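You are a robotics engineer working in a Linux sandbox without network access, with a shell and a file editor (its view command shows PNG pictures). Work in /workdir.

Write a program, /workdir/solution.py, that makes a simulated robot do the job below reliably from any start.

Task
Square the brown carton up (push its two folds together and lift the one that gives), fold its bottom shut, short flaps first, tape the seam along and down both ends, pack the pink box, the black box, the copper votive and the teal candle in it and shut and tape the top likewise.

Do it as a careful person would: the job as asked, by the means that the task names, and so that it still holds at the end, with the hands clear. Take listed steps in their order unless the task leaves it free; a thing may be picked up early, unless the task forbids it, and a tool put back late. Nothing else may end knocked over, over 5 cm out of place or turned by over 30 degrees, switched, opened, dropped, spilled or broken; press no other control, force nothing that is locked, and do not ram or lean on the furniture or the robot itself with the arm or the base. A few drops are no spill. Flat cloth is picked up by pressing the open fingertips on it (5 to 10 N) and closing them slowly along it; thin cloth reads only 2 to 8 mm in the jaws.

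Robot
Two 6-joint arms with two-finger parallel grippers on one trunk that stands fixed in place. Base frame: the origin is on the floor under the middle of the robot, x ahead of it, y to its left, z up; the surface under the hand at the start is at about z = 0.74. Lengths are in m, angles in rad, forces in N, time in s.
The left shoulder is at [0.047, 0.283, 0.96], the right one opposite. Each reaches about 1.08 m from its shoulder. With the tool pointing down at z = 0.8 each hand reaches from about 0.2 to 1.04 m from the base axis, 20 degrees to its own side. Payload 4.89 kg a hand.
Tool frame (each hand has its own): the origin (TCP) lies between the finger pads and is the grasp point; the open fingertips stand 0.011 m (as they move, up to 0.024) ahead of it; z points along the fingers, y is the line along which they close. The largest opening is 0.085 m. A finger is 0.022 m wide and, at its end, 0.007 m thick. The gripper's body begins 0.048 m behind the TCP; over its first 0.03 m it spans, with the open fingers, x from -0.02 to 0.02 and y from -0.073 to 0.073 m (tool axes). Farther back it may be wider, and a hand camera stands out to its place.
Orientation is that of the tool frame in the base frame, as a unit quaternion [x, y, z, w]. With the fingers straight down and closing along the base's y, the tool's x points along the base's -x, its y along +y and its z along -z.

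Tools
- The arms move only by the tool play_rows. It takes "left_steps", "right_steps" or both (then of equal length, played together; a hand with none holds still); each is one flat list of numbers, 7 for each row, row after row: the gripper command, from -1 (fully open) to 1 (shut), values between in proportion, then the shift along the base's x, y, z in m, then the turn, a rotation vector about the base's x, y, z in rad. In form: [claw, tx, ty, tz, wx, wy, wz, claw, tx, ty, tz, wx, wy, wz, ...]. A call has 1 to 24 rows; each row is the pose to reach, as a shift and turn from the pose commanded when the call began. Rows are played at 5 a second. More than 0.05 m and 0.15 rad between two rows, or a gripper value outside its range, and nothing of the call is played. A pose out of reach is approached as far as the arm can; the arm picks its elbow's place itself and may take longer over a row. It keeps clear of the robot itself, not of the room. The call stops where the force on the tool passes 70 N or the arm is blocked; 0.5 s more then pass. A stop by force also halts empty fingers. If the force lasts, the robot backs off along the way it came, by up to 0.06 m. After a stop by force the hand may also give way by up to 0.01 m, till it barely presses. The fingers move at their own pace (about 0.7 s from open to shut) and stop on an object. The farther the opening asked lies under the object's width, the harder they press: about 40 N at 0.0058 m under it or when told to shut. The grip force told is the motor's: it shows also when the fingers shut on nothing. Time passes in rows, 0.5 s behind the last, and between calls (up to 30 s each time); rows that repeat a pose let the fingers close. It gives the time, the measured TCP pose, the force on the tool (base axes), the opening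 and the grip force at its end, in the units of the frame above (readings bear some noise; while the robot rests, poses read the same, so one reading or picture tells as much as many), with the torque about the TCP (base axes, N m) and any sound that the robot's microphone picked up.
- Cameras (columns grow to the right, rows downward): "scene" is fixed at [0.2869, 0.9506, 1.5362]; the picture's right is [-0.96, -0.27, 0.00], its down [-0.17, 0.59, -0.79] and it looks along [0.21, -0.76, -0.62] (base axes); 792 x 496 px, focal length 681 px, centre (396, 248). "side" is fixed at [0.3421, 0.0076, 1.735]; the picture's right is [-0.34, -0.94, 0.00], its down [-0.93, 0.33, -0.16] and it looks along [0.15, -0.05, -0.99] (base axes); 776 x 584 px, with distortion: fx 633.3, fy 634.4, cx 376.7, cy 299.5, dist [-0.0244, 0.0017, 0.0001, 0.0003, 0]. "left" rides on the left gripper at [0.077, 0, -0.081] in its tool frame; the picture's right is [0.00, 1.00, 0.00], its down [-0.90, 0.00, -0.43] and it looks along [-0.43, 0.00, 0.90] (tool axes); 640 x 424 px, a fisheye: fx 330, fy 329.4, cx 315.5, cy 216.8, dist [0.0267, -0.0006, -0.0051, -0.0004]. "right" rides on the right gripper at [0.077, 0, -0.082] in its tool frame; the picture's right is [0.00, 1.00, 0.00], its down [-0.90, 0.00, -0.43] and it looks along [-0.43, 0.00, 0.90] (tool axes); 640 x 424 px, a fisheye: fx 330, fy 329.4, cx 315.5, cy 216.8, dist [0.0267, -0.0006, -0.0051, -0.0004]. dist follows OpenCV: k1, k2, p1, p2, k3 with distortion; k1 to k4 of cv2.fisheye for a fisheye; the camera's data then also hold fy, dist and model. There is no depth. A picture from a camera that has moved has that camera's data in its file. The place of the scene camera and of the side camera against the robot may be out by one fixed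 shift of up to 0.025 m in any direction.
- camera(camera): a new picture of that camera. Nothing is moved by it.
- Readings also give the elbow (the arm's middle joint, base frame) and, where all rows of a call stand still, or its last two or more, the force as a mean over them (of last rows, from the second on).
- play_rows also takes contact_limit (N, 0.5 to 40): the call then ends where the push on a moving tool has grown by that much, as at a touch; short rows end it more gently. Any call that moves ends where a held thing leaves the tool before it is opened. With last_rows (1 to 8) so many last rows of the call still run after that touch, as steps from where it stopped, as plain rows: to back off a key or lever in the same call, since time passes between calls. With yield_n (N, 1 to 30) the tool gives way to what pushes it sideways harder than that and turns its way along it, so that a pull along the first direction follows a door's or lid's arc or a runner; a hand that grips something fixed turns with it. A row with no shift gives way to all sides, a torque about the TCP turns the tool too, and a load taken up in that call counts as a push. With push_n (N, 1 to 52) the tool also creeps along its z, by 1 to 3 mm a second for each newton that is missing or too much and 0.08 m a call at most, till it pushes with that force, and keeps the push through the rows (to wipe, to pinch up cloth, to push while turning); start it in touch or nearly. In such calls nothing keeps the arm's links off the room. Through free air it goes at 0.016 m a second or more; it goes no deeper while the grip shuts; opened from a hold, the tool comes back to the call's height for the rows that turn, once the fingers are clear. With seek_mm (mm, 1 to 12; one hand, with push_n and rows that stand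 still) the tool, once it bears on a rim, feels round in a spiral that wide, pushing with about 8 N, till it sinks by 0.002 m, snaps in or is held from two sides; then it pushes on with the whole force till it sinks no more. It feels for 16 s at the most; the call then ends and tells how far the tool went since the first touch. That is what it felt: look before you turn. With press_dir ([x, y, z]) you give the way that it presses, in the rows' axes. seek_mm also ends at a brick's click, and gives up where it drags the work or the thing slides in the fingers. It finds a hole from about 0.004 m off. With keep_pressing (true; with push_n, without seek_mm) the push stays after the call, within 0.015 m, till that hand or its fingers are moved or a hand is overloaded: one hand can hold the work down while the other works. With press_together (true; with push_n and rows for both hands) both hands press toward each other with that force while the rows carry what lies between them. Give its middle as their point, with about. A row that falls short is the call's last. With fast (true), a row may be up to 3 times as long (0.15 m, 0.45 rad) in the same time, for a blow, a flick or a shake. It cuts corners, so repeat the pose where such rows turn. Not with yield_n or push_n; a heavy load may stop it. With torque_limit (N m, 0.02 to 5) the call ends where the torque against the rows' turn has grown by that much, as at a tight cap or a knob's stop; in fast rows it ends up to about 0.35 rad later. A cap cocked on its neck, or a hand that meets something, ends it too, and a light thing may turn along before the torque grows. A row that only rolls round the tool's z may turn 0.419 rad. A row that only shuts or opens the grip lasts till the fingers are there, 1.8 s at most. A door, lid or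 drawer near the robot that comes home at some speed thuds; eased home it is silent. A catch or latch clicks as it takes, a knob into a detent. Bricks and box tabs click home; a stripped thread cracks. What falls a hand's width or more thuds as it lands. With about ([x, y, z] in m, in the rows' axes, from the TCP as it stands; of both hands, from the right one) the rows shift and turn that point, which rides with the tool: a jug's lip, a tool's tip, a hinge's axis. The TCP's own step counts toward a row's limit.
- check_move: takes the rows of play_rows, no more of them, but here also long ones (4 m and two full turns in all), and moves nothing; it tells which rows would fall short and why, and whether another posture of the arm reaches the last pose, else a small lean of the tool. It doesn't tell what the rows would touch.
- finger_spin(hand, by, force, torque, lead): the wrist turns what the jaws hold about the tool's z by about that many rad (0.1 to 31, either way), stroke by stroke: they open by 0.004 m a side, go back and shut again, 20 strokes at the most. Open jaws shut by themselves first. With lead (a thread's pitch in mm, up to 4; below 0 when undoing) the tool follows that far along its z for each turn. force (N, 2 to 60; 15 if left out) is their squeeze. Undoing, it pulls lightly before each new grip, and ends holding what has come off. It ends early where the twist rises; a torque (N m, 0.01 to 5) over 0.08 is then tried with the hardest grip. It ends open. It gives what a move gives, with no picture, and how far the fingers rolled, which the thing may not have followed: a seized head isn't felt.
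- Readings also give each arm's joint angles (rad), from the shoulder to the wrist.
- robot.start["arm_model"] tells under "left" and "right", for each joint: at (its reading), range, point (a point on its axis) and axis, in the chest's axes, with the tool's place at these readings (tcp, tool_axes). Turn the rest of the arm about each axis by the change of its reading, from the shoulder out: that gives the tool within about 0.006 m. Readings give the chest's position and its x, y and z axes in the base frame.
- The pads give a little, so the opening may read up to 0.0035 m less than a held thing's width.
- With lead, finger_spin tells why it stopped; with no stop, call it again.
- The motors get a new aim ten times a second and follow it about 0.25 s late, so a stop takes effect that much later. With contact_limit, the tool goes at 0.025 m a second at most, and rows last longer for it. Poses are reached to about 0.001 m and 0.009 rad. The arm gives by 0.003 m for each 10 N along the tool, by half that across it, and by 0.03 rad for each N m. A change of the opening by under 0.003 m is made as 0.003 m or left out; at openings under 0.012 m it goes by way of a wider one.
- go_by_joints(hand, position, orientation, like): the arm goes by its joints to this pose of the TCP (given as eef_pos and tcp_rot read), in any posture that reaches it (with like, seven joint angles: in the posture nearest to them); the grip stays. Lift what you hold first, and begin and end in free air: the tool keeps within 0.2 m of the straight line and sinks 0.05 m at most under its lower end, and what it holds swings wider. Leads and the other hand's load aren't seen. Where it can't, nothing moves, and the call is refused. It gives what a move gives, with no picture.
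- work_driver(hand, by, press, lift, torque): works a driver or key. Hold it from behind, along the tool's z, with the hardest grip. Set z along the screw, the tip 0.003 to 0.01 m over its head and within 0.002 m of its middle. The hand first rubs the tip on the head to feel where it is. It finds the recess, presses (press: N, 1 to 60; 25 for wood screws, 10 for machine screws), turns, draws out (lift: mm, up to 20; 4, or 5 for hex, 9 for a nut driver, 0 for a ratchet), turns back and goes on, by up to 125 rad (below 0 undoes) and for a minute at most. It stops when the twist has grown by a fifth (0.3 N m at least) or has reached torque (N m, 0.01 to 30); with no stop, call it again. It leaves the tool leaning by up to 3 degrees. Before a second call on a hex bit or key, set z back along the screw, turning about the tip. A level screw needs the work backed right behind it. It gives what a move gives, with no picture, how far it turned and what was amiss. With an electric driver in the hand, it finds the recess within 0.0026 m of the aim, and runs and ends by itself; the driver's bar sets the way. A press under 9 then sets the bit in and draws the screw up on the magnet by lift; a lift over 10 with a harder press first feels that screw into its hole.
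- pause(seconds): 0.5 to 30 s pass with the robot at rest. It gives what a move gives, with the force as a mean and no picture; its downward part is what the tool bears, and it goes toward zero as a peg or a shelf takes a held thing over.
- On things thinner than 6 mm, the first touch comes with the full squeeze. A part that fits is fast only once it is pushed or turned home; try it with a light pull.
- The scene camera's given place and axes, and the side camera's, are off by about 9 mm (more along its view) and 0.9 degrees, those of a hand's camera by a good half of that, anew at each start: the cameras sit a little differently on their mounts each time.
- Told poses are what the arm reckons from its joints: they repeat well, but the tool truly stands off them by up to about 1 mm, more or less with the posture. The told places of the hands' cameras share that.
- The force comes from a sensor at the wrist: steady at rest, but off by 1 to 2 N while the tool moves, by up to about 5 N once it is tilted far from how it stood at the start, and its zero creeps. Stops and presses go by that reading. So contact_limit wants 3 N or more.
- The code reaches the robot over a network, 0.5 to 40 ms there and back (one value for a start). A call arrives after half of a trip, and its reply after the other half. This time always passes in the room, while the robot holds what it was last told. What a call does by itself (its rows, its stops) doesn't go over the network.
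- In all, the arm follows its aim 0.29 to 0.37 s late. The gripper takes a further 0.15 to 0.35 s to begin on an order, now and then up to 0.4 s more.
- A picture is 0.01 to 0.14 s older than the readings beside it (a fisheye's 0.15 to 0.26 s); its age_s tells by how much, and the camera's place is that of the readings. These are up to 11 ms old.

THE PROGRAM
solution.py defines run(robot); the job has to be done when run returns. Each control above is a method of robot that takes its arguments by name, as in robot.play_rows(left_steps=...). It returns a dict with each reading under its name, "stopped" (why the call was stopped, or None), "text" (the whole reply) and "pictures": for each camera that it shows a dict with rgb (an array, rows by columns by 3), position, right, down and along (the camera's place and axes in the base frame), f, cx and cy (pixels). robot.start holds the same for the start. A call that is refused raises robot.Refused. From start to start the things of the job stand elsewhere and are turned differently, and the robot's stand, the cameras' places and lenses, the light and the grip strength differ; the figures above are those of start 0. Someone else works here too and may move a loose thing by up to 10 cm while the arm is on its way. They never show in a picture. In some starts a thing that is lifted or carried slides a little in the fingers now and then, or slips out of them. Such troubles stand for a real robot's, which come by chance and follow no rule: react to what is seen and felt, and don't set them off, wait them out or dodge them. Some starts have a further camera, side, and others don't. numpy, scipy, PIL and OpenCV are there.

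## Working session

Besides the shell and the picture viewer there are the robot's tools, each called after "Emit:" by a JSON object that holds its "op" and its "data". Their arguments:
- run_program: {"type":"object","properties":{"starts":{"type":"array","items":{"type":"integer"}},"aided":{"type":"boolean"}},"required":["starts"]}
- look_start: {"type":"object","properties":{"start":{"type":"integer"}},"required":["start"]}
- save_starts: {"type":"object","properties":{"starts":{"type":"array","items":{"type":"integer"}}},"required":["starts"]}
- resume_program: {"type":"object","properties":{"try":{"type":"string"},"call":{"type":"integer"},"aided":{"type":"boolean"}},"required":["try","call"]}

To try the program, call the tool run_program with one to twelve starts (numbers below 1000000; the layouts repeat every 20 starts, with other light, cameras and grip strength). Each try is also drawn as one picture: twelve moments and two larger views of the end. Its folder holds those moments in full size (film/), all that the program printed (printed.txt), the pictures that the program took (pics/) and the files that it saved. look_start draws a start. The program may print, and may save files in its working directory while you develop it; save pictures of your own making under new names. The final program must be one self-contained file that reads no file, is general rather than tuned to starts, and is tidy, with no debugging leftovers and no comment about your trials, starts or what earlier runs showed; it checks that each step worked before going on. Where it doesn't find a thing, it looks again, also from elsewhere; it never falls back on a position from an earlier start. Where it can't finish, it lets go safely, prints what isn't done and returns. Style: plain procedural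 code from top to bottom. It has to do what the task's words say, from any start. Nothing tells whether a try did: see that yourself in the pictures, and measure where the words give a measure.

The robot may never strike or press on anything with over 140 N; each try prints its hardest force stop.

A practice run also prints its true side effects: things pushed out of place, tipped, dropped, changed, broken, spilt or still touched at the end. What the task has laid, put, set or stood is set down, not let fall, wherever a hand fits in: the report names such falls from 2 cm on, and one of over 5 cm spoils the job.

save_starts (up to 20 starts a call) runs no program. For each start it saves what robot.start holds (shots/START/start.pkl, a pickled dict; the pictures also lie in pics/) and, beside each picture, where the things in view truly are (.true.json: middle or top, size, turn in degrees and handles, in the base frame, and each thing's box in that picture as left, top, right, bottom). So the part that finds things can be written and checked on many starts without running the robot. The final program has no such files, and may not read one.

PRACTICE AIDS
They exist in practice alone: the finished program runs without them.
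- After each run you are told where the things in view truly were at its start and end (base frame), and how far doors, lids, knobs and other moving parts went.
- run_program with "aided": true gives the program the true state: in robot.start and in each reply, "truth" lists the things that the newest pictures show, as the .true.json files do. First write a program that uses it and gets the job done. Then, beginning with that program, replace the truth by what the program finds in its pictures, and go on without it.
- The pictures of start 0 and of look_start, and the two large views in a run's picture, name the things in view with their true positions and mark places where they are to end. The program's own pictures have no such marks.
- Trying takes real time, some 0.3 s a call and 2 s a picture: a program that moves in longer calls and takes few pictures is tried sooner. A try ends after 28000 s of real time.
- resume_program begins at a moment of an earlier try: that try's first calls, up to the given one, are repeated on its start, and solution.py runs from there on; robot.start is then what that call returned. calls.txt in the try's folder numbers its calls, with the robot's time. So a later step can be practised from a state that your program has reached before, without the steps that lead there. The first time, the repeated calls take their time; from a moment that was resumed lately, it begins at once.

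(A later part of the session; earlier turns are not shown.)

Emit:
{"op": "run_program", "data": {"starts": [310,416,311,503,509,519,504,516], "aided": true}}

```text
start 310: the program ran to its end; ended at 1389 s after 684 calls; force stops 0; side effects: none; picture: runs/072_start310/film.png
truly, at the start (base frame, m): brown carton middle [0.456, 0.314, 0.742], turned -94.0 degrees; pink box middle [0.517, -0.006, 0.763], turned 13.0 degrees; brown carton inside top [0.412, 0.317, 0.823], turned -94.0 degrees; black box middle [0.648, -0.021, 0.757], turned 14.0 degrees; copper votive middle [0.474, -0.113, 0.771], turned 135.0 degrees; teal candle middle [0.39, -0.036, 0.773], turned 108.0 degrees; red tape gun middle [0.437, 0.551, 0.769], turned 13.0 degrees; video lamp switch middle [0.7, -0.352, 1.033], slid to 0.008 (shut 0.0, open 0.008); brown carton right top flap middle [0.53, 0.123, 0.745], turned to -0.0 degrees (shut 90.0, open 0.0); brown carton back top flap middle [0.536, 0.148, 0.751], turned to 0.0 degrees (shut 90.0, open 0.0); brown carton right wall middle [0.443, 0.129, 0.745], turned to 2.0 degrees (shut 90.0, open 0.0); brown carton left top flap middle [0.545, 0.332, 0.748], turned to 0.0 degrees (shut 90.0, open 0.0); brown carton back wall middle [0.445, 0.154, 0.751], turned to 178.0 degrees (shut 90.0, open 0.0); brown carton left wall middle [0.458, 0.339, 0.748], turned to 2.0 degrees (shut 90.0, open 0.0); brown carton front top flap middle [0.547, 0.307, 0.742], turned to 0.0 degrees (shut 90.0, open 0.0); carton leaflet middle [0.758, 0.256, 0.873], turned -83.0 degrees
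truly, at the end (base frame, m): brown carton middle [0.383, 0.078, 0.792], turned 13.0 degrees; pink box middle [0.433, 0.036, 0.77], turned 103.0 degrees; brown carton inside top [0.401, -0.002, 0.748], turned 13.0 degrees; black box middle [0.377, -0.038, 0.764], turned 103.0 degrees; copper votive middle [0.454, -0.04, 0.778], turned -1.0 degrees; teal candle middle [0.357, 0.038, 0.78], turned -74.0 degrees; brown carton back top flap middle [0.416, -0.04, 0.843], turned to 89.8 degrees (shut 90.0, open 0.0); brown carton left top flap middle [0.339, -0.014, 0.839], turned to 89.7 degrees (shut 90.0, open 0.0); brown carton back wall middle [0.425, -0.08, 0.792], turned to 92.4 degrees (shut 90.0, open 0.0); brown carton right top flap middle [0.469, 0.012, 0.839], turned to 89.7 degrees (shut 90.0, open 0.0); brown carton front top flap middle [0.392, 0.039, 0.843], turned to 89.4 degrees (shut 90.0, open 0.0); brown carton left wall middle [0.3, -0.025, 0.792], turned to 87.6 degrees (shut 90.0, open 0.0); brown carton back bottom flap middle [0.416, -0.04, 0.742], turned to 90.0 degrees (shut 90.0, open 0.0); brown carton right wall middle [0.508, 0.023, 0.792], turned to 87.6 degrees (shut 90.0, open 0.0); brown carton left bottom flap middle [0.339, -0.014, 0.745], turned to 89.7 degrees (shut 90.0, open 0.0); brown carton front bottom flap middle [0.392, 0.038, 0.742], turned to 90.0 degrees (shut 90.0, open 0.0)
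truly, parts that move: video lamp switch slides from 0 (shut) to 8 (open) mm: 8 at the start, 8 to 8 on the way, 8 at the end; brown carton right top flap turns from 90 (shut) to 0 (open) degrees: -0 at the start, -46.5 to 90 on the way, 89.7 at the end; brown carton back top flap turns from 90 (shut) to 0 (open) degrees: 0 at the start, -45.1 to 90.3 on the way, 89.8 at the end; brown carton right wall turns from 90 (shut) to 0 (open) degrees: 2 at the start, 2 to 135 on the way, 87.6 at the end; brown carton left top flap turns from 90 (shut) to 0 (open) degrees: 0 at the start, -45.4 to 90.8 on the way, 89.7 at the end; brown carton back wall turns from 90 (shut) to 0 (open) degrees: 178 at the start, 45 to 178 on the way, 92.4 at the end; brown carton left wall turns from 90 (shut) to 0 (open) degrees: 2 at the start, 2 to 135 on the way, 87.6 at the end; brown carton front top flap turns from 90 (shut) to 0 (open) degrees: 0 at the start, -44.6 to 90.3 on the way, 89.4 at the end
FAILED 9 tape its top Stuck('the tape does not hold') t=1380

start 416: the program ran to its end; ended at 1291 s after 628 calls; force stops 0; side effects: none; picture: runs/072_start416/film.png
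truly, at the start (base frame, m): brown carton middle [0.325, 0.148, 0.742], turned -88.0 degrees; pink box middle [0.375, -0.142, 0.763], turned 1.0 degrees; brown carton inside top [0.28, 0.146, 0.823], turned -88.0 degrees; black box middle [0.619, -0.202, 0.757], turned 116.0 degrees; copper votive middle [0.273, -0.183, 0.771], turned 13.0 degrees; teal candle middle [0.407, -0.251, 0.773], turned -139.0 degrees; carton leaflet middle [0.711, 0.165, 0.873], turned -83.0 degrees; video lamp switch middle [0.65, -0.502, 1.033], slid to 0.008 (shut 0.0, open 0.008); brown carton right top flap middle [0.419, -0.034, 0.745], turned to -0.0 degrees (shut 90.0, open 0.0); brown carton back top flap middle [0.422, -0.009, 0.751], turned to 0.0 degrees (shut 90.0, open 0.0); brown carton right wall middle [0.332, -0.038, 0.745], turned to 2.0 degrees (shut 90.0, open 0.0); red tape gun middle [0.41, 0.378, 0.769], turned 9.0 degrees; brown carton back wall middle [0.331, -0.012, 0.751], turned to 178.0 degrees (shut 90.0, open 0.0); brown carton left top flap middle [0.411, 0.176, 0.748], turned to 0.0 degrees (shut 90.0, open 0.0); brown carton front top flap middle [0.416, 0.151, 0.742], turned to 0.0 degrees (shut 90.0, open 0.0)
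truly, at the end (base frame, m): brown carton middle [0.36, 0.069, 0.792], turned 13.0 degrees; pink box middle [0.413, 0.026, 0.77], turned 104.0 degrees; brown carton inside top [0.379, -0.01, 0.748], turned 13.0 degrees; black box middle [0.357, -0.046, 0.764], turned 103.0 degrees; copper votive middle [0.432, -0.046, 0.778], turned -168.0 degrees; teal candle middle [0.337, 0.027, 0.78], turned -35.0 degrees; brown carton back top flap middle [0.395, -0.049, 0.843], turned to 89.8 degrees (shut 90.0, open 0.0); brown carton left top flap middle [0.317, -0.023, 0.839], turned to 89.7 degrees (shut 90.0, open 0.0); brown carton back wall middle [0.404, -0.088, 0.792], turned to 92.4 degrees (shut 90.0, open 0.0); brown carton right top flap middle [0.447, 0.005, 0.839], turned to 89.7 degrees (shut 90.0, open 0.0); brown carton front top flap middle [0.369, 0.03, 0.843], turned to 89.4 degrees (shut 90.0, open 0.0); brown carton left wall middle [0.278, -0.034, 0.792], turned to 87.6 degrees (shut 90.0, open 0.0); brown carton back bottom flap middle [0.395, -0.049, 0.742], turned to 90.0 degrees (shut 90.0, open 0.0); brown carton right wall middle [0.486, 0.015, 0.792], turned to 87.6 degrees (shut 90.0, open 0.0); brown carton left bottom flap middle [0.317, -0.023, 0.745], turned to 89.7 degrees (shut 90.0, open 0.0); brown carton front bottom flap middle [0.369, 0.03, 0.742], turned to 90.0 degrees (shut 90.0, open 0.0)
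truly, parts that move: video lamp switch slides from 0 (shut) to 8 (open) mm: 8 at the start, 8 to 8 on the way, 8 at the end; brown carton right top flap turns from 90 (shut) to 0 (open) degrees: -0 at the start, -47 to 90 on the way, 89.7 at the end; brown carton back top flap turns from 90 (shut) to 0 (open) degrees: 0 at the start, -45.4 to 90.3 on the way, 89.8 at the end; brown carton right wall turns from 90 (shut) to 0 (open) degrees: 2 at the start, 2 to 135 on the way, 87.6 at the end; brown carton back wall turns from 90 (shut) to 0 (open) degrees: 178 at the start, 45 to 178 on the way, 92.4 at the end; brown carton left top flap turns from 90 (shut) to 0 (open) degrees: 0 at the start, -44.8 to 91 on the way, 89.7 at the end; brown carton front top flap turns from 90 (shut) to 0 (open) degrees: 0 at the start, -45.2 to 90.3 on the way, 89.4 at the end; brown carton right bottom flap turns from 90 (shut) to 0 (open) degrees: -0 at the start, -0.3 to 93.3 on the way, 89.7 at the end
FAILED 9 tape its top Stuck('the tape does not hold') t=1283

start 311: the program ran to its end; ended at 258 s after 98 calls; force stops 1, the hardest at 90 N; side effects: none; picture: runs/072_start311/film.png
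truly, at the start (base frame, m): brown carton middle [0.36, 0.323, 0.742], turned -80.0 degrees; pink box middle [0.538, 0.002, 0.763], turned -83.0 degrees; brown carton inside top [0.316, 0.315, 0.823], turned -80.0 degrees; black box middle [0.457, -0.081, 0.757], turned -113.0 degrees; copper votive middle [0.708, -0.117, 0.771], turned 37.0 degrees; teal candle middle [0.337, -0.116, 0.773], turned -37.0 degrees; red tape gun middle [0.46, 0.55, 0.769], turned 12.0 degrees; brown carton right top flap middle [0.478, 0.155, 0.745], turned to -0.0 degrees (shut 90.0, open 0.0); video lamp switch middle [0.7, -0.352, 1.033], slid to 0.008 (shut 0.0, open 0.008); brown carton back top flap middle [0.477, 0.181, 0.751], turned to 0.0 degrees (shut 90.0, open 0.0); brown carton right wall middle [0.392, 0.14, 0.745], turned to 2.0 degrees (shut 90.0, open 0.0); carton leaflet middle [0.79, 0.198, 0.873], turned -81.0 degrees; brown carton back wall middle [0.387, 0.165, 0.751], turned to 178.0 degrees (shut 90.0, open 0.0); brown carton left top flap middle [0.442, 0.362, 0.748], turned to 0.0 degrees (shut 90.0, open 0.0); brown carton front top flap middle [0.45, 0.338, 0.742], turned to 0.0 degrees (shut 90.0, open 0.0); brown carton right bottom flap middle [0.305, 0.125, 0.745], turned to -0.0 degrees (shut 90.0, open 0.0)
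truly, at the end (base frame, m): brown carton middle [0.396, 0.093, 0.871], turned -168.0 degrees; pink box middle [0.601, -0.125, 0.763], turned 0.0 degrees; brown carton inside top [0.413, 0.013, 0.916], turned -168.0 degrees; black box middle [0.301, 0.25, 0.757], turned 0.0 degrees; copper votive middle [0.708, -0.117, 0.771], turned 37.0 degrees; teal candle middle [0.644, -0.036, 0.773], turned 113.0 degrees; brown carton right bottom flap middle [0.307, -0.01, 0.959], turned to 1.2 degrees (shut 90.0, open 0.0); brown carton left bottom flap middle [0.514, 0.034, 0.959], turned to 1.3 degrees (shut 90.0, open 0.0); brown carton front bottom flap middle [0.396, 0.092, 0.963], turned to 0.9 degrees (shut 90.0, open 0.0); brown carton back bottom flap middle [0.424, -0.065, 0.963], turned to 4.9 degrees (shut 90.0, open 0.0); brown carton right wall middle [0.306, -0.01, 0.871], turned to 87.7 degrees (shut 90.0, open 0.0); brown carton left wall middle [0.515, 0.035, 0.871], turned to 87.7 degrees (shut 90.0, open 0.0); brown carton back wall middle [0.424, -0.068, 0.871], turned to 92.3 degrees (shut 90.0, open 0.0); brown carton right top flap middle [0.306, -0.01, 0.784], turned to 0.0 degrees (shut 90.0, open 0.0); brown carton left top flap middle [0.515, 0.035, 0.784], turned to -0.0 degrees (shut 90.0, open 0.0); brown carton front top flap middle [0.396, 0.092, 0.78], turned to 1.4 degrees (shut 90.0, open 0.0)
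truly, parts that move: brown carton right top flap turns from 90 (shut) to 0 (open) degrees: -0 at the start, -0 to -0 on the way, 0 at the end; video lamp switch slides from 0 (shut) to 8 (open) mm: 8 at the start, 8 to 8 on the way, 8 at the end; brown carton back top flap turns from 90 (shut) to 0 (open) degrees: 0 at the start, 0 to 1.4 on the way, 0.9 at the end; brown carton right wall turns from 90 (shut) to 0 (open) degrees: 2 at the start, 2 to 91.7 on the way, 87.7 at the end; brown carton back wall turns from 90 (shut) to 0 (open) degrees: 178 at the start, 45 to 178 on the way, 92.3 at the end; brown carton left top flap turns from 90 (shut) to 0 (open) degrees: 0 at the start, 0 to 0 on the way, -0 at the end; brown carton front top flap turns from 90 (shut) to 0 (open) degrees: 0 at the start, 0 to 1.4 on the way, 1.4 at the end; brown carton right bottom flap turns from 90 (shut) to 0 (open) degrees: -0 at the start, -0.7 to 2.5 on the way, 1.2 at the end
FAILED 3 fold its bottom shut Stuck('folding the short flaps: stopped in row 8 (right hand): the force on the tool passed its limit at 90 N (the readings are from after the stop); the commanded pose is now the measured one') t=250

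start 503: the program ran to its end; ended at 1379 s after 670 calls; force stops 0; side effects: none; picture: runs/072_start503/film.png
truly, at the start (base frame, m): brown carton middle [0.78, 0.169, 0.742], turned -106.0 degrees; pink box middle [0.733, -0.266, 0.763], turned -21.0 degrees; brown carton inside top [0.737, 0.182, 0.823], turned -106.0 degrees; black box middle [0.557, -0.133, 0.757], turned 46.0 degrees; copper votive middle [0.558, 0.082, 0.771], turned 176.0 degrees; teal candle middle [0.467, 0.052, 0.773], turned 100.0 degrees; brown carton right bottom flap middle [0.644, 0.016, 0.745], turned to -0.0 degrees (shut 90.0, open 0.0); brown carton back bottom flap middle [0.647, 0.042, 0.751], turned to 0.0 degrees (shut 90.0, open 0.0); brown carton right wall middle [0.728, -0.008, 0.745], turned to 2.0 degrees (shut 90.0, open 0.0); brown carton back wall middle [0.735, 0.016, 0.751], turned to 178.0 degrees (shut 90.0, open 0.0); brown carton left bottom flap middle [0.703, 0.218, 0.748], turned to 0.0 degrees (shut 90.0, open 0.0); brown carton front bottom flap middle [0.692, 0.195, 0.742], turned to 0.0 degrees (shut 90.0, open 0.0); brown carton back top flap middle [0.822, -0.01, 0.751], turned to 0.0 degrees (shut 90.0, open 0.0); brown carton left wall middle [0.787, 0.193, 0.748], turned to 2.0 degrees (shut 90.0, open 0.0)
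truly, at the end (base frame, m): brown carton middle [0.528, 0.107, 0.792], turned 18.0 degrees; pink box middle [0.581, 0.069, 0.77], turned -72.0 degrees; brown carton inside top [0.553, 0.029, 0.748], turned 18.0 degrees; black box middle [0.532, -0.009, 0.764], turned -72.0 degrees; copper votive middle [0.607, -0.002, 0.778], turned 75.0 degrees; teal candle middle [0.506, 0.065, 0.78], turned 59.0 degrees; brown carton back top flap middle [0.572, -0.008, 0.843], turned to 89.9 degrees (shut 90.0, open 0.0); brown carton left top flap middle [0.493, 0.011, 0.839], turned to 89.7 degrees (shut 90.0, open 0.0); brown carton back wall middle [0.584, -0.047, 0.792], turned to 92.4 degrees (shut 90.0, open 0.0); brown carton front top flap middle [0.541, 0.068, 0.843], turned to 89.4 degrees (shut 90.0, open 0.0); brown carton right top flap middle [0.62, 0.049, 0.839], turned to 89.7 degrees (shut 90.0, open 0.0); brown carton left wall middle [0.455, -0.003, 0.792], turned to 87.6 degrees (shut 90.0, open 0.0); brown carton back bottom flap middle [0.572, -0.008, 0.742], turned to 90.0 degrees (shut 90.0, open 0.0); brown carton right wall middle [0.658, 0.063, 0.792], turned to 87.6 degrees (shut 90.0, open 0.0); brown carton left bottom flap middle [0.493, 0.011, 0.745], turned to 89.7 degrees (shut 90.0, open 0.0); brown carton front bottom flap middle [0.541, 0.068, 0.742], turned to 90.0 degrees (shut 90.0, open 0.0)
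truly, parts that move: brown carton right bottom flap turns from 90 (shut) to 0 (open) degrees: -0 at the start, -0 to 92.8 on the way, 89.7 at the end; brown carton back bottom flap turns from 90 (shut) to 0 (open) degrees: 0 at the start, 0 to 90.3 on the way, 90 at the end; brown carton right wall turns from 90 (shut) to 0 (open) degrees: 2 at the start, 2 to 135 on the way, 87.6 at the end; brown carton back wall turns from 90 (shut) to 0 (open) degrees: 178 at the start, 45 to 178 on the way, 92.4 at the end; brown carton left bottom flap turns from 90 (shut) to 0 (open) degrees: 0 at the start, -0.6 to 92.1 on the way, 89.7 at the end; brown carton front bottom flap turns from 90 (shut) to 0 (open) degrees: 0 at the start, 0 to 90.3 on the way, 90 at the end; brown carton back top flap turns from 90 (shut) to 0 (open) degrees: 0 at the start, -47.1 to 90.3 on the way, 89.9 at the end; brown carton left wall turns from 90 (shut) to 0 (open) degrees: 2 at the start, 2 to 135 on the way, 87.6 at the end
FAILED 9 tape its top Stuck('the tape does not hold') t=1370

start 509: the program ran to its end; ended at 1382 s after 649 calls; force stops 0; side effects: none; picture: runs/072_start509/film.png
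truly, at the start (base frame, m): brown carton middle [0.751, 0.094, 0.742], turned -131.0 degrees; pink box middle [0.447, -0.234, 0.763], turned 43.0 degrees; brown carton inside top [0.717, 0.124, 0.823], turned -131.0 degrees; black box middle [0.359, -0.173, 0.757], turned 36.0 degrees; copper votive middle [0.423, -0.068, 0.771], turned -89.0 degrees; teal candle middle [0.382, 0.084, 0.773], turned -75.0 degrees; carton leaflet middle [0.744, -0.262, 0.873], turned -139.0 degrees; brown carton back top flap middle [0.715, -0.086, 0.751], turned to 0.0 degrees (shut 90.0, open 0.0); brown carton back wall middle [0.646, -0.026, 0.751], turned to 178.0 degrees (shut 90.0, open 0.0); brown carton right bottom flap middle [0.563, 0.012, 0.745], turned to -0.0 degrees (shut 90.0, open 0.0); brown carton back bottom flap middle [0.577, 0.034, 0.751], turned to 0.0 degrees (shut 90.0, open 0.0); brown carton left bottom flap middle [0.701, 0.171, 0.748], turned to 0.0 degrees (shut 90.0, open 0.0); brown carton front bottom flap middle [0.682, 0.154, 0.742], turned to 0.0 degrees (shut 90.0, open 0.0); brown carton front top flap middle [0.82, 0.034, 0.742], turned to 0.0 degrees (shut 90.0, open 0.0); brown carton left top flap middle [0.833, 0.056, 0.748], turned to 0.0 degrees (shut 90.0, open 0.0); brown carton left wall middle [0.767, 0.113, 0.748], turned to 2.0 degrees (shut 90.0, open 0.0)
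truly, at the end (base frame, m): brown carton middle [0.431, 0.032, 0.792], turned 6.0 degrees; pink box middle [0.478, -0.016, 0.77], turned 97.0 degrees; black box middle [0.413, -0.082, 0.764], turned -83.0 degrees; copper votive middle [0.488, -0.091, 0.778], turned -83.0 degrees; teal candle middle [0.402, -0.005, 0.78], turned -37.0 degrees; brown carton back top flap middle [0.452, -0.089, 0.843], turned to 89.8 degrees (shut 90.0, open 0.0); brown carton left top flap middle [0.378, -0.055, 0.839], turned to 89.7 degrees (shut 90.0, open 0.0); brown carton back wall middle [0.456, -0.13, 0.792], turned to 92.3 degrees (shut 90.0, open 0.0); brown carton front top flap middle [0.436, -0.008, 0.843], turned to 89.5 degrees (shut 90.0, open 0.0); brown carton right top flap middle [0.51, -0.043, 0.839], turned to 89.7 degrees (shut 90.0, open 0.0); brown carton left wall middle [0.338, -0.061, 0.792], turned to 87.7 degrees (shut 90.0, open 0.0); brown carton back bottom flap middle [0.452, -0.089, 0.742], turned to 90.0 degrees (shut 90.0, open 0.0); brown carton right wall middle [0.55, -0.037, 0.792], turned to 87.7 degrees (shut 90.0, open 0.0); brown carton left bottom flap middle [0.378, -0.055, 0.745], turned to 89.7 degrees (shut 90.0, open 0.0); brown carton front bottom flap middle [0.436, -0.008, 0.742], turned to 90.0 degrees (shut 90.0, open 0.0); carton leaflet middle [0.744, -0.262, 0.873], turned -139.0 degrees
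truly, parts that move: brown carton back top flap turns from 90 (shut) to 0 (open) degrees: 0 at the start, -45.4 to 90.3 on the way, 89.8 at the end; brown carton back wall turns from 90 (shut) to 0 (open) degrees: 178 at the start, 45 to 178 on the way, 92.3 at the end; brown carton right bottom flap turns from 90 (shut) to 0 (open) degrees: -0 at the start, -0.5 to 93.6 on the way, 89.7 at the end; brown carton back bottom flap turns from 90 (shut) to 0 (open) degrees: 0 at the start, 0 to 90.3 on the way, 90 at the end; brown carton left bottom flap turns from 90 (shut) to 0 (open) degrees: 0 at the start, -0.1 to 92.9 on the way, 89.7 at the end; brown carton front bottom flap turns from 90 (shut) to 0 (open) degrees: 0 at the start, 0 to 90.3 on the way, 90 at the end; brown carton front top flap turns from 90 (shut) to 0 (open) degrees: 0 at the start, -44.3 to 90.3 on the way, 89.5 at the end; brown carton left top flap turns from 90 (shut) to 0 (open) degrees: 0 at the start, -45.2 to 90.2 on the way, 89.7 at the end
FAILED 9 tape its top Stuck('the tape does not hold') t=1374

start 519: the program ran to its end; ended at 1386 s after 662 calls; force stops 0; side effects: none; picture: runs/072_start519/film.png
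truly, at the start (base frame, m): brown carton middle [0.451, 0.197, 0.742], turned -104.0 degrees; pink box middle [0.318, -0.22, 0.763], turned -24.0 degrees; brown carton inside top [0.408, 0.208, 0.823], turned -104.0 degrees; black box middle [0.38, -0.109, 0.757], turned 137.0 degrees; copper votive middle [0.465, -0.112, 0.771], turned 2.0 degrees; teal candle middle [0.546, -0.142, 0.773], turned -37.0 degrees; red tape gun middle [0.431, 0.429, 0.769], turned 1.0 degrees; brown carton back top flap middle [0.5, 0.019, 0.751], turned to 0.0 degrees (shut 90.0, open 0.0); carton leaflet middle [0.736, 0.15, 0.873], turned -82.0 degrees; brown carton left top flap middle [0.542, 0.199, 0.748], turned to 0.0 degrees (shut 90.0, open 0.0); brown carton left wall middle [0.457, 0.221, 0.748], turned to 2.0 degrees (shut 90.0, open 0.0); video lamp switch middle [0.65, -0.452, 1.033], slid to 0.008 (shut 0.0, open 0.008); brown carton front top flap middle [0.54, 0.174, 0.742], turned to 0.0 degrees (shut 90.0, open 0.0); brown carton back wall middle [0.412, 0.042, 0.751], turned to 178.0 degrees (shut 90.0, open 0.0); brown carton left bottom flap middle [0.373, 0.243, 0.748], turned to 0.0 degrees (shut 90.0, open 0.0); brown carton front bottom flap middle [0.363, 0.219, 0.742], turned to 0.0 degrees (shut 90.0, open 0.0)
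truly, at the end (base frame, m): brown carton middle [0.388, 0.038, 0.792], turned 15.0 degrees; pink box middle [0.439, -0.002, 0.77], turned 106.0 degrees; brown carton inside top [0.409, -0.041, 0.748], turned 15.0 degrees; black box middle [0.386, -0.078, 0.764], turned -75.0 degrees; copper votive middle [0.463, -0.078, 0.778], turned -87.0 degrees; teal candle middle [0.362, -0.002, 0.78], turned 144.0 degrees; brown carton back top flap middle [0.426, -0.079, 0.843], turned to 90.0 degrees (shut 90.0, open 0.0); brown carton left top flap middle [0.348, -0.056, 0.839], turned to 89.7 degrees (shut 90.0, open 0.0); brown carton back wall middle [0.436, -0.119, 0.792], turned to 92.4 degrees (shut 90.0, open 0.0); brown carton front top flap middle [0.399, -0.002, 0.843], turned to 89.6 degrees (shut 90.0, open 0.0); brown carton right top flap middle [0.477, -0.025, 0.839], turned to 89.7 degrees (shut 90.0, open 0.0); brown carton left wall middle [0.309, -0.068, 0.792], turned to 87.6 degrees (shut 90.0, open 0.0); brown carton back bottom flap middle [0.426, -0.079, 0.742], turned to 90.0 degrees (shut 90.0, open 0.0); brown carton right wall middle [0.516, -0.013, 0.792], turned to 87.6 degrees (shut 90.0, open 0.0); brown carton left bottom flap middle [0.348, -0.056, 0.745], turned to 89.7 degrees (shut 90.0, open 0.0); brown carton front bottom flap middle [0.399, -0.002, 0.742], turned to 90.0 degrees (shut 90.0, open 0.0)
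truly, parts that move: brown carton back top flap turns from 90 (shut) to 0 (open) degrees: 0 at the start, -43.9 to 90.3 on the way, 90 at the end; brown carton left top flap turns from 90 (shut) to 0 (open) degrees: 0 at the start, -45.6 to 90 on the way, 89.7 at the end; brown carton left wall turns from 90 (shut) to 0 (open) degrees: 2 at the start, 2 to 135 on the way, 87.6 at the end; video lamp switch slides from 0 (shut) to 8 (open) mm: 8 at the start, 8 to 8 on the way, 8 at the end; brown carton front top flap turns from 90 (shut) to 0 (open) degrees: 0 at the start, -45.8 to 90.3 on the way, 89.6 at the end; brown carton back wall turns from 90 (shut) to 0 (open) degrees: 178 at the start, 45 to 178 on the way, 92.4 at the end; brown carton left bottom flap turns from 90 (shut) to 0 (open) degrees: 0 at the start, 0 to 92.7 on the way, 89.7 at the end; brown carton front bottom flap turns from 90 (shut) to 0 (open) degrees: 0 at the start, 0 to 90.3 on the way, 90 at the end
FAILED 9 tape its top Stuck('the tape does not hold') t=1377

start 504: the program ran to its end; ended at 1345 s after 642 calls; force stops 0; side effects: none; picture: runs/072_start504/film.png
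truly, at the start (base frame, m): brown carton middle [0.347, 0.143, 0.742], turned -63.0 degrees; pink box middle [0.253, -0.196, 0.763], turned -48.0 degrees; brown carton inside top [0.307, 0.123, 0.823], turned -63.0 degrees; black box middle [0.567, -0.193, 0.757], turned -139.0 degrees; copper votive middle [0.433, -0.25, 0.771], turned -37.0 degrees; teal candle middle [0.347, -0.245, 0.773], turned 101.0 degrees; video lamp switch middle [0.65, -0.502, 1.033], slid to 0.008 (shut 0.0, open 0.008); brown carton left top flap middle [0.413, 0.205, 0.748], turned to 0.0 degrees (shut 90.0, open 0.0); brown carton front top flap middle [0.428, 0.185, 0.742], turned to 0.0 degrees (shut 90.0, open 0.0); brown carton back top flap middle [0.501, 0.042, 0.751], turned to 0.0 degrees (shut 90.0, open 0.0); red tape gun middle [0.436, 0.416, 0.769], turned 11.0 degrees; brown carton left wall middle [0.335, 0.166, 0.748], turned to 2.0 degrees (shut 90.0, open 0.0); carton leaflet middle [0.743, 0.009, 0.873], turned -91.0 degrees; brown carton back wall middle [0.419, 0.001, 0.751], turned to 178.0 degrees (shut 90.0, open 0.0); brown carton right bottom flap middle [0.353, -0.061, 0.745], turned to -0.0 degrees (shut 90.0, open 0.0); brown carton back bottom flap middle [0.338, -0.041, 0.751], turned to 0.0 degrees (shut 90.0, open 0.0)
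truly, at the end (base frame, m): brown carton middle [0.376, 0.077, 0.792], turned 14.0 degrees; pink box middle [0.427, 0.036, 0.77], turned 105.0 degrees; brown carton inside top [0.396, -0.002, 0.748], turned 14.0 degrees; black box middle [0.373, -0.04, 0.764], turned 105.0 degrees; copper votive middle [0.449, -0.041, 0.778], turned -112.0 degrees; teal candle middle [0.351, 0.036, 0.78], turned -169.0 degrees; brown carton back top flap middle [0.412, -0.04, 0.843], turned to 89.9 degrees (shut 90.0, open 0.0); brown carton left top flap middle [0.334, -0.016, 0.839], turned to 89.7 degrees (shut 90.0, open 0.0); brown carton back wall middle [0.422, -0.08, 0.792], turned to 92.4 degrees (shut 90.0, open 0.0); brown carton right top flap middle [0.464, 0.013, 0.839], turned to 89.7 degrees (shut 90.0, open 0.0); brown carton front top flap middle [0.386, 0.038, 0.843], turned to 89.5 degrees (shut 90.0, open 0.0); brown carton left wall middle [0.295, -0.027, 0.792], turned to 87.6 degrees (shut 90.0, open 0.0); brown carton back bottom flap middle [0.412, -0.04, 0.742], turned to 90.0 degrees (shut 90.0, open 0.0); brown carton right wall middle [0.503, 0.024, 0.792], turned to 87.6 degrees (shut 90.0, open 0.0); brown carton left bottom flap middle [0.334, -0.016, 0.745], turned to 89.7 degrees (shut 90.0, open 0.0); brown carton front bottom flap middle [0.386, 0.038, 0.742], turned to 90.0 degrees (shut 90.0, open 0.0)
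truly, parts that move: video lamp switch slides from 0 (shut) to 8 (open) mm: 8 at the start, 8 to 8 on the way, 8 at the end; brown carton left top flap turns from 90 (shut) to 0 (open) degrees: 0 at the start, -44.8 to 91.5 on the way, 89.7 at the end; brown carton front top flap turns from 90 (shut) to 0 (open) degrees: 0 at the start, -44.9 to 90.3 on the way, 89.5 at the end; brown carton back top flap turns from 90 (shut) to 0 (open) degrees: 0 at the start, -45.2 to 90.3 on the way, 89.9 at the end; brown carton left wall turns from 90 (shut) to 0 (open) degrees: 2 at the start, 2 to 135 on the way, 87.6 at the end; brown carton back wall turns from 90 (shut) to 0 (open) degrees: 178 at the start, 45 to 178 on the way, 92.4 at the end; brown carton right bottom flap turns from 90 (shut) to 0 (open) degrees: -0 at the start, -0.1 to 93.7 on the way, 89.7 at the end; brown carton back bottom flap turns from 90 (shut) to 0 (open) degrees: 0 at the start, 0 to 90.3 on the way, 90 at the end
FAILED 9 tape its top Stuck('the tape does not hold') t=1336

start 516: the program ran to its end; ended at 1208 s after 589 calls; force stops 0; side effects: none; picture: runs/072_start516/film.png
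truly, at the start (base frame, m): brown carton middle [0.325, 0.148, 0.742], turned -88.0 degrees; pink box middle [0.375, -0.142, 0.763], turned 1.0 degrees; brown carton inside top [0.28, 0.146, 0.823], turned -88.0 degrees; black box middle [0.619, -0.202, 0.757], turned 116.0 degrees; copper votive middle [0.273, -0.183, 0.771], turned 13.0 degrees; teal candle middle [0.407, -0.251, 0.773], turned -139.0 degrees; video lamp switch middle [0.65, -0.502, 1.033], slid to 0.008 (shut 0.0, open 0.008); carton leaflet middle [0.711, 0.165, 0.873], turned -83.0 degrees; brown carton left top flap middle [0.411, 0.176, 0.748], turned to 0.0 degrees (shut 90.0, open 0.0); brown carton front top flap middle [0.416, 0.151, 0.742], turned to 0.0 degrees (shut 90.0, open 0.0); red tape gun middle [0.41, 0.378, 0.769], turned 9.0 degrees; brown carton left wall middle [0.324, 0.173, 0.748], turned to 2.0 degrees (shut 90.0, open 0.0); video lamp middle [0.591, -0.6, 0.513], turned 90.0 degrees; brown carton back top flap middle [0.422, -0.009, 0.751], turned to 0.0 degrees (shut 90.0, open 0.0); brown carton right top flap middle [0.419, -0.034, 0.745], turned to -0.0 degrees (shut 90.0, open 0.0)
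truly, at the end (base frame, m): brown carton middle [0.359, 0.089, 0.792], turned 13.0 degrees; pink box middle [0.41, 0.047, 0.77], turned -76.0 degrees; brown carton inside top [0.378, 0.01, 0.748], turned 13.0 degrees; black box middle [0.354, -0.027, 0.764], turned 103.0 degrees; copper votive middle [0.431, -0.028, 0.778], turned -63.0 degrees; teal candle middle [0.334, 0.048, 0.78], turned -34.0 degrees; brown carton back top flap middle [0.394, -0.029, 0.843], turned to 89.9 degrees (shut 90.0, open 0.0); brown carton left top flap middle [0.317, -0.003, 0.839], turned to 89.7 degrees (shut 90.0, open 0.0); brown carton back wall middle [0.403, -0.068, 0.792], turned to 92.4 degrees (shut 90.0, open 0.0); brown carton front top flap middle [0.369, 0.05, 0.843], turned to 89.7 degrees (shut 90.0, open 0.0); brown carton right top flap middle [0.446, 0.024, 0.839], turned to 89.7 degrees (shut 90.0, open 0.0); brown carton left wall middle [0.277, -0.014, 0.792], turned to 87.6 degrees (shut 90.0, open 0.0); brown carton back bottom flap middle [0.394, -0.029, 0.742], turned to 90.0 degrees (shut 90.0, open 0.0); brown carton right wall middle [0.485, 0.035, 0.792], turned to 87.6 degrees (shut 90.0, open 0.0); brown carton left bottom flap middle [0.317, -0.003, 0.745], turned to 89.7 degrees (shut 90.0, open 0.0); brown carton front bottom flap middle [0.369, 0.05, 0.742], turned to 90.0 degrees (shut 90.0, open 0.0)
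truly, parts that move: video lamp switch slides from 0 (shut) to 8 (open) mm: 8 at the start, 8 to 8 on the way, 8 at the end; brown carton left top flap turns from 90 (shut) to 0 (open) degrees: 0 at the start, -45.6 to 90.7 on the way, 89.7 at the end; brown carton front top flap turns from 90 (shut) to 0 (open) degrees: 0 at the start, -41.1 to 90.3 on the way, 89.7 at the end; brown carton left wall turns from 90 (shut) to 0 (open) degrees: 2 at the start, 2 to 135 on the way, 87.6 at the end; brown carton back top flap turns from 90 (shut) to 0 (open) degrees: 0 at the start, -49.2 to 90.3 on the way, 89.9 at the end; brown carton right top flap turns from 90 (shut) to 0 (open) degrees: -0 at the start, -46.3 to 90 on the way, 89.7 at the end; brown carton back wall turns from 90 (shut) to 0 (open) degrees: 178 at the start, 45 to 178 on the way, 92.4 at the end; brown carton back bottom flap turns from 90 (shut) to 0 (open) degrees: 0 at the start, 0 to 90.3 on the way, 90 at the end
FAILED 9 tape its top Stuck('the tape does not hold') t=1199
```

```bash
cd /workdir && ./tp '072_start50[34]' | cut -c1-1500; grep -B4 -A6 "near, top" runs/072_start504/log.txt | cut -c1-170 | sed -n 1,36p; for d in runs/071_*; do grep -B1 "near, top" $d/log.txt | grep -o "heard.*" | tr '\n' ';'; echo $d; done
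```

```text
== runs/072_start503
===== 4 tape its bottom; 
G[-3. -1. 2.] tw2.9 le-0.4 ; G[-3. -1. 1.] tw2.7 le-0.5 ; handle 0.0 0.977; G[-3. -1. 1.] tw2.7 le-0.5 ; wall -0.116 11 5.9 1; wall -0.116 11 4.9 2; H 1 0 T; H 2 0 T; H 6 0 T; wall 0.12 11 5.7 1; wall 0.12 11 5.8 2; N -0.116 0.005 0.133 0.12; H 3 0 T; G[ 4. -3. 2.] tw2.5 le-3.1 ; G[ 7. -0. -9.] tw-13.4 le-0.1 ; G[ 1. -1. -9.] tw-13.8 le-0.3 ; ===== 9 tape its top; 
G[ 2. -1. -11.] tw-15.0 le-0.2 ; G[-1. -1. 1.] tw1.2 le-0.0 ; G[-1. -0. 0.] tw0.6 le-0.0 ; handle 0.0 0.98; G[-1. -0. 0.] tw0.6 le-0.0 ; wall -0.119 11 6.2 1; wall -0.119 11 5.8 2; H 1 0 T; H 2 0 T; H 5 0 T; wall 0.118 11 5.3 1; wall 0.118 11 5.8 2; N -0.119 0.005 0.129 0.118; H 4 1 F; G[ 5. -5. 4.] tw3.4 le-4.3 ; G[ 8. 0. -9.] tw-12.8 le0.2 ; G[-1. -1. -0.] tw0.1 le-0.7 ; G[-1. -1. -0.] tw0.2 le-0.7 ; handle 0.0 0.979; G[-1. -1. -0.] tw0.2 le-0.7 ; wall -0.12 11 6.5 1; wall -0.12 11 5.4 2; H 1 0 T; H 8 0 T; wall 0.117 11 5.92 1; wall 0.117 11 6.0 2; N -0.12 0.005 0.128 0.117; H 4 1 F; G[ 5. -3. 2.] tw1.7 le-3.3 ; G[ 7. -0. -10.] tw-13.8 le0.3 ; G[-2. -1. -0.] tw0.6 le-0.0 ; G[-2. -1. 0.] tw1.0 le-0.8 ; handle 0.0 0.98; G[-2. -1. 0.] tw1.0 le-0.8 ; wall -0.119 8 6.6 1; wall -0.119 8 5.4 2; H 1 0 T; H 8 0 T; wall 0.117 11 5.2 1; wall 0.117 11 6.0 2; N -0.119 0.003 0.128 0.117; H 4 1 F; G[ 2. -4. 3.] tw3.6 le-3.4 ; G[ 6. -1. -9.] tw-13.0 le-0.1 ; G[-2. -1. 0.] tw0.2 le-0.4 ; G[-1. -1. 0.] tw0.3 le-0.3 ; handle 0.0 0.978; G[-1. -1. 0.] tw0.3 le-0.3 ; wall -0.119 11 6.2 1; wall -0.119 11 5.1 2; H 1 0 T; H 8 0 T; wall 0.117 11 4.3 1; wall 0.117 11 6.1 1; N -0.119 0.003 0.129 0.117; H 1 0 F; G[ 3. -5. 4.] tw3.7 le-4.7 ; G[ 7. 0. -10.] tw-13.1 le0.4 ; 
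== runs/072_start504
===== 4 tape its bottom; 
G[ 6. 0. -6.] tw-10.8 le0.5 ; G[ 6. -0. 2.] tw-0.7 le-0.1 ; G[ 6. -1. 3.] tw-0.1 le-0.3 ; handle 0.012 0.941; G[ 6. -1. 3.] tw-0.1 le-0.3 ; wall -0.121 6 6.8 0; wall -0.121 6 6.3 1; H 1 0 T; H 3 0 T; H 6 0 T; wall 0.125 4.5 6.0 1; wall 0.125 4.5 6.2 2; N -0.121 0.013 0.136 0.125; H 3 0 T; G[ 9. -2. 5.] tw0.9 le-1.5 ; G[11. -1. 0.] tw-3.3 le-0.1 ; ===== 9 tape its top; 
G[ 6. -1. 2.] tw-0.7 le-0.5 ; G[ 6. -0. 3.] tw-0.3 le-0.4 ; handle 0.012 0.95; G[ 6. -0. 3.] tw-0.3 le-0.4 ; wall -0.122 4.5 6.6 1; wall -0.122 4.5 5.4 2; H 1 0 T; H 3 0 T; H 6 0 T; wall 0.123 4.5 6.3 1; wall 0.123 4.5 6.26 2; N -0.122 0.01 0.133 0.123; H 4 1 F; G[ 8. -1. 4.] tw0.4 le-1.1 ; G[10. -1. 0.] tw-3.8 le0.0 ; G[ 3. -1. -1.] tw0.4 le-0.7 ; G[ 3. -1. -1.] tw0.8 le-0.6 ; handle 0.0 0.98; G[ 3. -1. -1.] tw0.8 le-0.6 ; wall -0.121 4.5 6.1 1; wall -0.121 4.5 5.4 2; H 1 0 T; H 9 0 T; wall 0.122 3.2 6.2 1; wall 0.122 3.2 6.4 2; N -0.121 0.007 0.131 0.122; H 4 1 F; G[ 5. -2. 1.] tw1.8 le-1.8 ; G[ 7. -0. -13.] tw-15.3 le0.5 ; G[ 5. -1. 2.] tw-0.6 le-0.6 ; G[ 8. -1. -2.] tw-6.8 le-0.5 ; handle 0.008 0.678; G[ 6. -1. 2.] tw-1.5 le-0.3 ; G[ 7. -1. 2.] tw-1.2 le-0.9 ; handle 0.012 0.967; G[ 7. -1. 2.] tw-1.2 le-0.9 ; wall -0.12 4.5 6.56 1; wall -0.12 4.5 5.4 2; H 1 0 T; H 9 0 T; wall 0.124 6 6.5 1; wall 0.124 6 6.8 2; N -0.12 0.01 0.136 0.124; H 4 1 F; G[ 8. -2. 4.] tw-0.0 le-1.2 ; G[ 8. -0. 3.] tw-1.2 le-0.1 ; G[ 5. -1. 1.] tw-0.6 le-0.4 ; G[ 4. -1. 2.] tw-0.4 le-0.5 ; handle 0.0 0.974; G[ 4. -1. 2.] tw-0.4 le-0.5 ; wall -0.119 3.2 6.0 1; wall -0.119 3.2 5.1 2; H 1 0 T; H 10 0 T; wall 0.123 6 6.23 1; wall 0.123 6 5.8 2; N -0.119 0.007 0.134 0.123; H 4 1 F; G[ 5. -2. 4.] tw1.7 le-1.8 ; G[ 7. -1. -6.] tw-11.5 le-0.5 ; G[ 4. -1. 2.] tw-0.7 le-0.9 ; G[ 5. -1. 3.] tw-0.2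 le-0.2 ; handle 0.0 0.971; G[ 5. -1. 3.] tw-0.2 le-0.2 ; wall -0.12 4.5 6.2 1; wall -0.12 4.5 5.3 2; H 1 0 T; H 9 
 368.1 wall 0.125 4.5 6.082 1
 369.9    . l[658, 72, 1046] F[9.4, 0.3, -1.0] o23g33 r[414, -88, 944] F[-5.7, -2.9, 25.3] o0 heard: rip
 369.9 wall 0.125 4.5 6.203 2
 373.4    . l[657, 71, 1021] F[8.7, 0.3, -1.0] o23g33 r[414, -88, 944] F[-5.7, -2.8, 25.4] o0 heard: rip
 373.4 near, top, beyond, far -0.121 0.013 0.136 0.125
 373.4 tape heard 3 0 True
 375.5    . l[636, 64, 1037] F[7.5, -0.7, -2.0] o23g33 r[414, -88, 944] F[-6.2, -2.3, 25.6] o0 
 377.2    . l[625, 61, 1048] F[7.6, 0.2, -3.3] o23g33 r[414, -88, 944] F[-6.3, -2.9, 26.0] o0 heard: snap
 378.5    . l[624, 60, 1048] F[3.7, -1.7, -2.4] o22g32 r[414, -88, 944] F[-6.0, -2.5, 25.4] o0 
 378.5 gun off [ 9. -2.  5.] twist 0.9 lean -1.5 [0.49, -0.25, -0.41]
 378.5   pic 33 left TRUE [0.393, 0.076, 0.871] -162.0 90 bbf=90 btf=0 bw=92 fbf=90 lbf=89 lw=87 rbf=89 rtf=0 rw=87
--
 786.5 wall 0.123 4.5 6.355 1
 788.4    . l[645, 60, 965] F[8.5, 0.7, -0.5] o23g33 r[396, -84, 865] F[-4.8, -2.2, 16.7] o0 heard: rip
 788.4 wall 0.123 4.5 6.26 2
 791.9    . l[645, 60, 942] F[9.0, 0.3, -0.2] o23g32 r[396, -84, 865] F[-4.8, -2.6, 16.5] o0 heard: rip, snap, rip
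 791.9 near, top, beyond, far -0.122 0.01 0.133 0.123
 791.9 tape heard 4 1 False
 794.0    . l[624, 54, 957] F[9.4, -0.5, -2.7] o23g33 r[396, -84, 865] F[-4.8, -2.4, 16.8] o0 heard: snap
 795.3    . l[622, 52, 957] F[3.1, -1.3, -2.3] o22g31 r[396, -84, 865] F[-4.6, -2.3, 16.5] o0 
 795.3 gun off [ 8. -1.  4.] twist 0.4 lean -1.1 [0.4, -0.17, -0.4]
 795.3   pic 64 left TRUE [0.376, 0.077, 0.792] 14.0 90 bbf=90 btf=90 bw=92 ftf=90 lbf=89 ltf=89 lw=87 rbf=89 rtf=89
 797.8    . l[666, 64, 1042] F[3.5, -1.0, -2.1] o22g31 r[396, -84, 865] F[-4.6, -2.1, 16.1] o0 
--
 906.3 wall 0.122 3.2 6.229 1
 908.2    . l[642, 61, 962] F[9.2, 0.5, 0.0] o23g33 r[396, -84, 865] F[-3.0, -1.0, 20.1] o0 heard: rip
 908.2 wall 0.122 3.2 6.478 2
 911.7    . l[642, 60, 938] F[8.6, 0.4, -0.4] o23g33 r[396, -84, 865] F[-3.0, -1.3, 19.9] o0 heard: rip, snap, rip
 911.7 near, top, beyond, far -0.121 0.007 0.131 0.122
 911.7 tape heard 4 1 False
 913.8    . l[620, 55, 955] F[9.2, -0.4, -0.2] o23g32 r[396, -84, 865] F[-3.0, -1.5, 20.1] o0 heard: snap
 915.1    . l[619, 54, 954] F[3.3, -1.3, -1.4] o22g33 r[396, -84, 865] F[-3.0, -1.4, 20.0] o0 
 915.1 gun off [ 5. -2.  1.] twist 1.8 lean -1.8 [0.53, -0.16, -0.43]
 915.1   pic 72 left TRUE [0.376, 0.077, 0.792] 14.0 90 bbf=90 btf=90 bw=92 ftf=90 lbf=89 ltf=89 lw=87 rbf=89 rtf=89
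 917.6    . l[662, 65, 1039] F[3.6, -1.1, -2.1] o22g33 r[396, -84, 865] F[-2.6, -1.0, 19.3] o0 
--
heard: rip;heard: rip, snap, rip;runs/071_start205
heard: rip;heard: rip, snap, rip;runs/071_start208
heard: rip;heard: snap, rip, rip;runs/071_start301
heard: rip;heard: rip, snap, rip;runs/071_start304
runs/071_start310
heard: rip;runs/071_start311
heard: snap, rip, rip;runs/071_start409
runs/071_start416
heard: rip;heard: rip, snap, rip;runs/071_start417
runs/071_start418
```

```bash
cd /workdir && ./lg 072_start311 2 3 | cut -c1-220 | tail -32
```

```text
 214.4 doubted []
 218.3 l[352,197,824] F-2,-1,-1 o46 r[416,-8,824] F-1,2,2 o46
 220.6 l[352,196,824] F-2,-3,-1 o4g21 r[415,-8,824] F-1,4,3 o4g20
 225.9 l[524,32,1036] F-1,1,0 o4g21 r[315,-13,1037] F3,2,-2 o4g20
 227.9 l[524,33,1004] F-2,0,0 o4g21 r[315,-13,1005] F5,2,-1 o4g20
 229.4 l[524,32,985] F-1,1,3 o4g20 r[315,-13,986] F3,2,2 o4g21
 231.5 l[524,33,984] F0,0,1 o30 r[315,-13,985] F2,2,0 o30
 232.8 l[535,-16,1034] F0,0,0 o30 r[325,-61,1034] F2,2,-1 o30
 240.1 l[357,120,1129] F0,0,0 o30 r[356,-99,1129] F0,1,0 o30
240.1 pic 23 left [0.402,0.09,0.871] -168.0 90 bbf=4 btf=1 lw=89
240.1 pic 24 right
 240.1 sleeve [ 0.42 0.009 12.858 1.385 -0.065 1.409 0.079 7.393] 0.562 0.751
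 240.1 lying [ 0.44 -0.028 8.845 11.349 4.477 25.547 -0. -10.128] 0.289 0.394
 240.1 lying [ 0.437 0.036 10.389 14.916 6.342 9.807 -2.23 0.49 ] 0.306 0.314
 240.1 lying [ 0.426 0.087 6.888 42.279 -10.465 16.361 -12.048 -5.19 ] 0.241 0.347
 240.1 ===== 3 fold its bottom shut
 246.8 l[549,70,1050] F1,1,0 o0 r[278,7,1051] F0,1,1 o0
 248.1 l[549,70,1000] F2,1,0 o0 r[278,8,1000] F-1,2,1 o0
 250.0 l[536,68,1001] F8,2,-1 o0 r[294,14,1001] F-8,0,2 o0 @ 8 (right hand): the force on the tool passed its limit at 90 N
 250.0 Traceback (most recent call last):
 File "solution.py",line 2171,in run
 step()
 File "solution.py",line 2066,in <lambda>
 ('fold its bottom shut',lambda: fold_flaps(BOTTOM_UP)),
 File "solution.py",line 1778,in fold_flaps
 must(move(*both(frame,short[2:]),step=0.01,hold=2),'folding the short flaps')
 File "solution.py",line 189,in must
 raise Stuck('%s: %s' % (doing,stop))
<run_path>.Stuck: folding the short flaps: @ 8 (right hand): the force on the tool passed its limit at 90 N
 >> [0.403,0.092,0.872] -168.0 90 bbf=4 ftf=1 lbf=2 lw=91 rbf=2
 254.0 l[536,68,1001] F1,1,0 o0 r[295,14,1081] F-1,1,1 o0 
 257.9 l[535,69,1081] F2,0,-1 o0  >> [0.396,0.093,0.871] -168.0 90 bbf=4 ftf=1 lbf=1 lw=87 rbf=1
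```

```bash
cd /workdir && ./lg 072_start311 1 2 | cut -c1-200 | grep -n "pic .*\[\|parking\|grasp\|=====\|station\|@" ; tr ';' '\n' < runs/072_start311/printed.txt | grep -i "bottom flap" | head; grep -h -A3 "=== 3 " runs/07[012]_*/log.txt >/dev/null; for d in runs/07[12]_*; do grep -B8 "=== 3 " $d/log.txt | grep -o "TRUE.*" | head -1 | cut -c1-120; done
```

```text
1: 16.2 ===== 1 square the carton up
2: 16.2 station (0.420 0.010 0.740 | 12.0) 32 place (0.474 0.184 0.740 | 18.1) ['pink box','teal candle']
3: 16.2 parking pink box (0.600 -0.125 0.740 | 0.0)
4: 16.2 grasp pink box (0.539 0.004 0.740 | -82.5) [0.001 0. 0.039] 0.034
6:50.4 pic 8 right [0.36,0.323,0.742] -80.0 0 lw=2
17: 67.5 r[602,-125,778] F0,0,-1 o47g9 @ 3 (right hand): TOUCH
21: 71.5 parking teal candle (0.645 -0.035 0.740 | 0.0)
22: 71.5 grasp teal candle (0.339 -0.114 0.740 | -150.0) [0.004 0. 0.063] 0.047
24:77.0 pic 9 right [0.36,0.323,0.742] -80.0 0
35: 96.2 r[648,-35,803] F0,1,0 o48g18 @ 3 (right hand): TOUCH
41:106.8 pic 10 left [0.36,0.323,0.742] -80.0 0 lw=2
55:122.1 pic 12 left [0.446,0.262,0.742] -72.0 0 lw=2
68: 138.5 r[501,92,900] F0,0,1 o49 @ 8 (right hand): the held thing left the tool
73:153.3 pic 14 left [0.489,0.13,0.742] -72.0 0 lw=87
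78: 153.3 ===== 2 stand it on end
79: 153.3 parking black box (0.300 0.250 0.740 | 0.0)
80: 153.3 grasp black box (0.458 -0.079 0.740 | -111.8) [0.002 0. 0.031] 0.033
93:168.7 pic 18 right [0.489,0.13,0.742] -72.0 0
107: 197.6 r[301,250,770] F0,0,-1 o44g9 @ 3 (right hand): TOUCH
113:214.4 pic 21 left [0.49,0.13,0.742] -72.0 0 bbf=4 lw=84
128:240.1 pic 23 left [0.402,0.09,0.871] -168.0 90 bbf=4 btf=1 lw=89
TRUE [0.488, 0.101, 0.871] -172.0 90 bbf=0 btf=1 bw=90 fbf=0 ftf=0 lbf=0 lw=89 rbf=0 rtf=0 rw=89
TRUE [0.437, 0.121, 0.871] -164.0 90 bbf=0 btf=0 bw=90 fbf=0 ftf=0 lbf=0 lw=89 rbf=0 rtf=0 rw=89
TRUE [0.507, 0.123, 0.871] -172.0 90 bbf=0 btf=1 bw=90 fbf=0 ftf=0 lbf=0 lw=89 rbf=0 rtf=0 rw=89
TRUE [0.418, 0.079, 0.871] -164.0 90 bbf=0 btf=0 bw=90 fbf=0 ftf=0 lbf=0 lw=89 rbf=0 rtf=0 rw=89
TRUE [0.388, 0.083, 0.871] -172.0 90 bbf=0 btf=1 bw=90 fbf=0 ftf=0 lbf=0 lw=89 rbf=0 rtf=0 rw=89
TRUE [0.439, 0.066, 0.871] -179.0 90 bbf=0 btf=0 bw=90 fbf=0 ftf=0 lbf=0 lw=89 rbf=0 rtf=0 rw=89
TRUE [0.437, 0.038, 0.871] -164.0 90 bbf=0 btf=2 bw=90 fbf=0 ftf=0 lbf=0 lw=90 rbf=0 rtf=0 rw=90
TRUE [0.457, 0.101, 0.871] -165.0 90 bbf=0 btf=0 bw=89 fbf=0 ftf=0 lbf=0 lw=90 rbf=0 rtf=0 rw=90
TRUE [0.467, 0.082, 0.871] -172.0 90 bbf=0 btf=0 bw=89 fbf=0 ftf=0 lbf=0 lw=90 rbf=0 rtf=0 rw=90
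TRUE [0.391, 0.083, 0.871] -167.0 90 bbf=0 btf=0 bw=90 fbf=0 ftf=0 lbf=0 lw=89 rbf=0 rtf=0 rw=89
TRUE [0.402, 0.09, 0.871] -168.0 90 bbf=4 btf=1 bw=90 fbf=0 ftf=0 lbf=0 lw=89 rbf=0 rtf=0 rw=89
TRUE [0.372, 0.071, 0.871] -168.0 90 bbf=0 btf=0 bw=90 fbf=0 ftf=0 lbf=0 lw=89 rbf=0 rtf=0 rw=89
TRUE [0.393, 0.081, 0.871] -168.0 90 bbf=0 btf=1 bw=89 fbf=0 ftf=0 lbf=0 lw=90 rbf=0 rtf=0 rw=90
TRUE [0.445, 0.023, 0.871] -176.0 90 bbf=0 btf=0 bw=90 fbf=0 ftf=0 lbf=0 lw=89 rbf=0 rtf=0 rw=89
TRUE [0.373, 0.071, 0.871] -168.0 90 bbf=0 btf=0 bw=89 fbf=0 ftf=0 lbf=0 lw=90 rbf=0 rtf=0 rw=90
TRUE [0.392, 0.05, 0.871] -168.0 90 bbf=0 btf=0 bw=89 fbf=0 ftf=0 lbf=0 lw=90 rbf=0 rtf=0 rw=90
```

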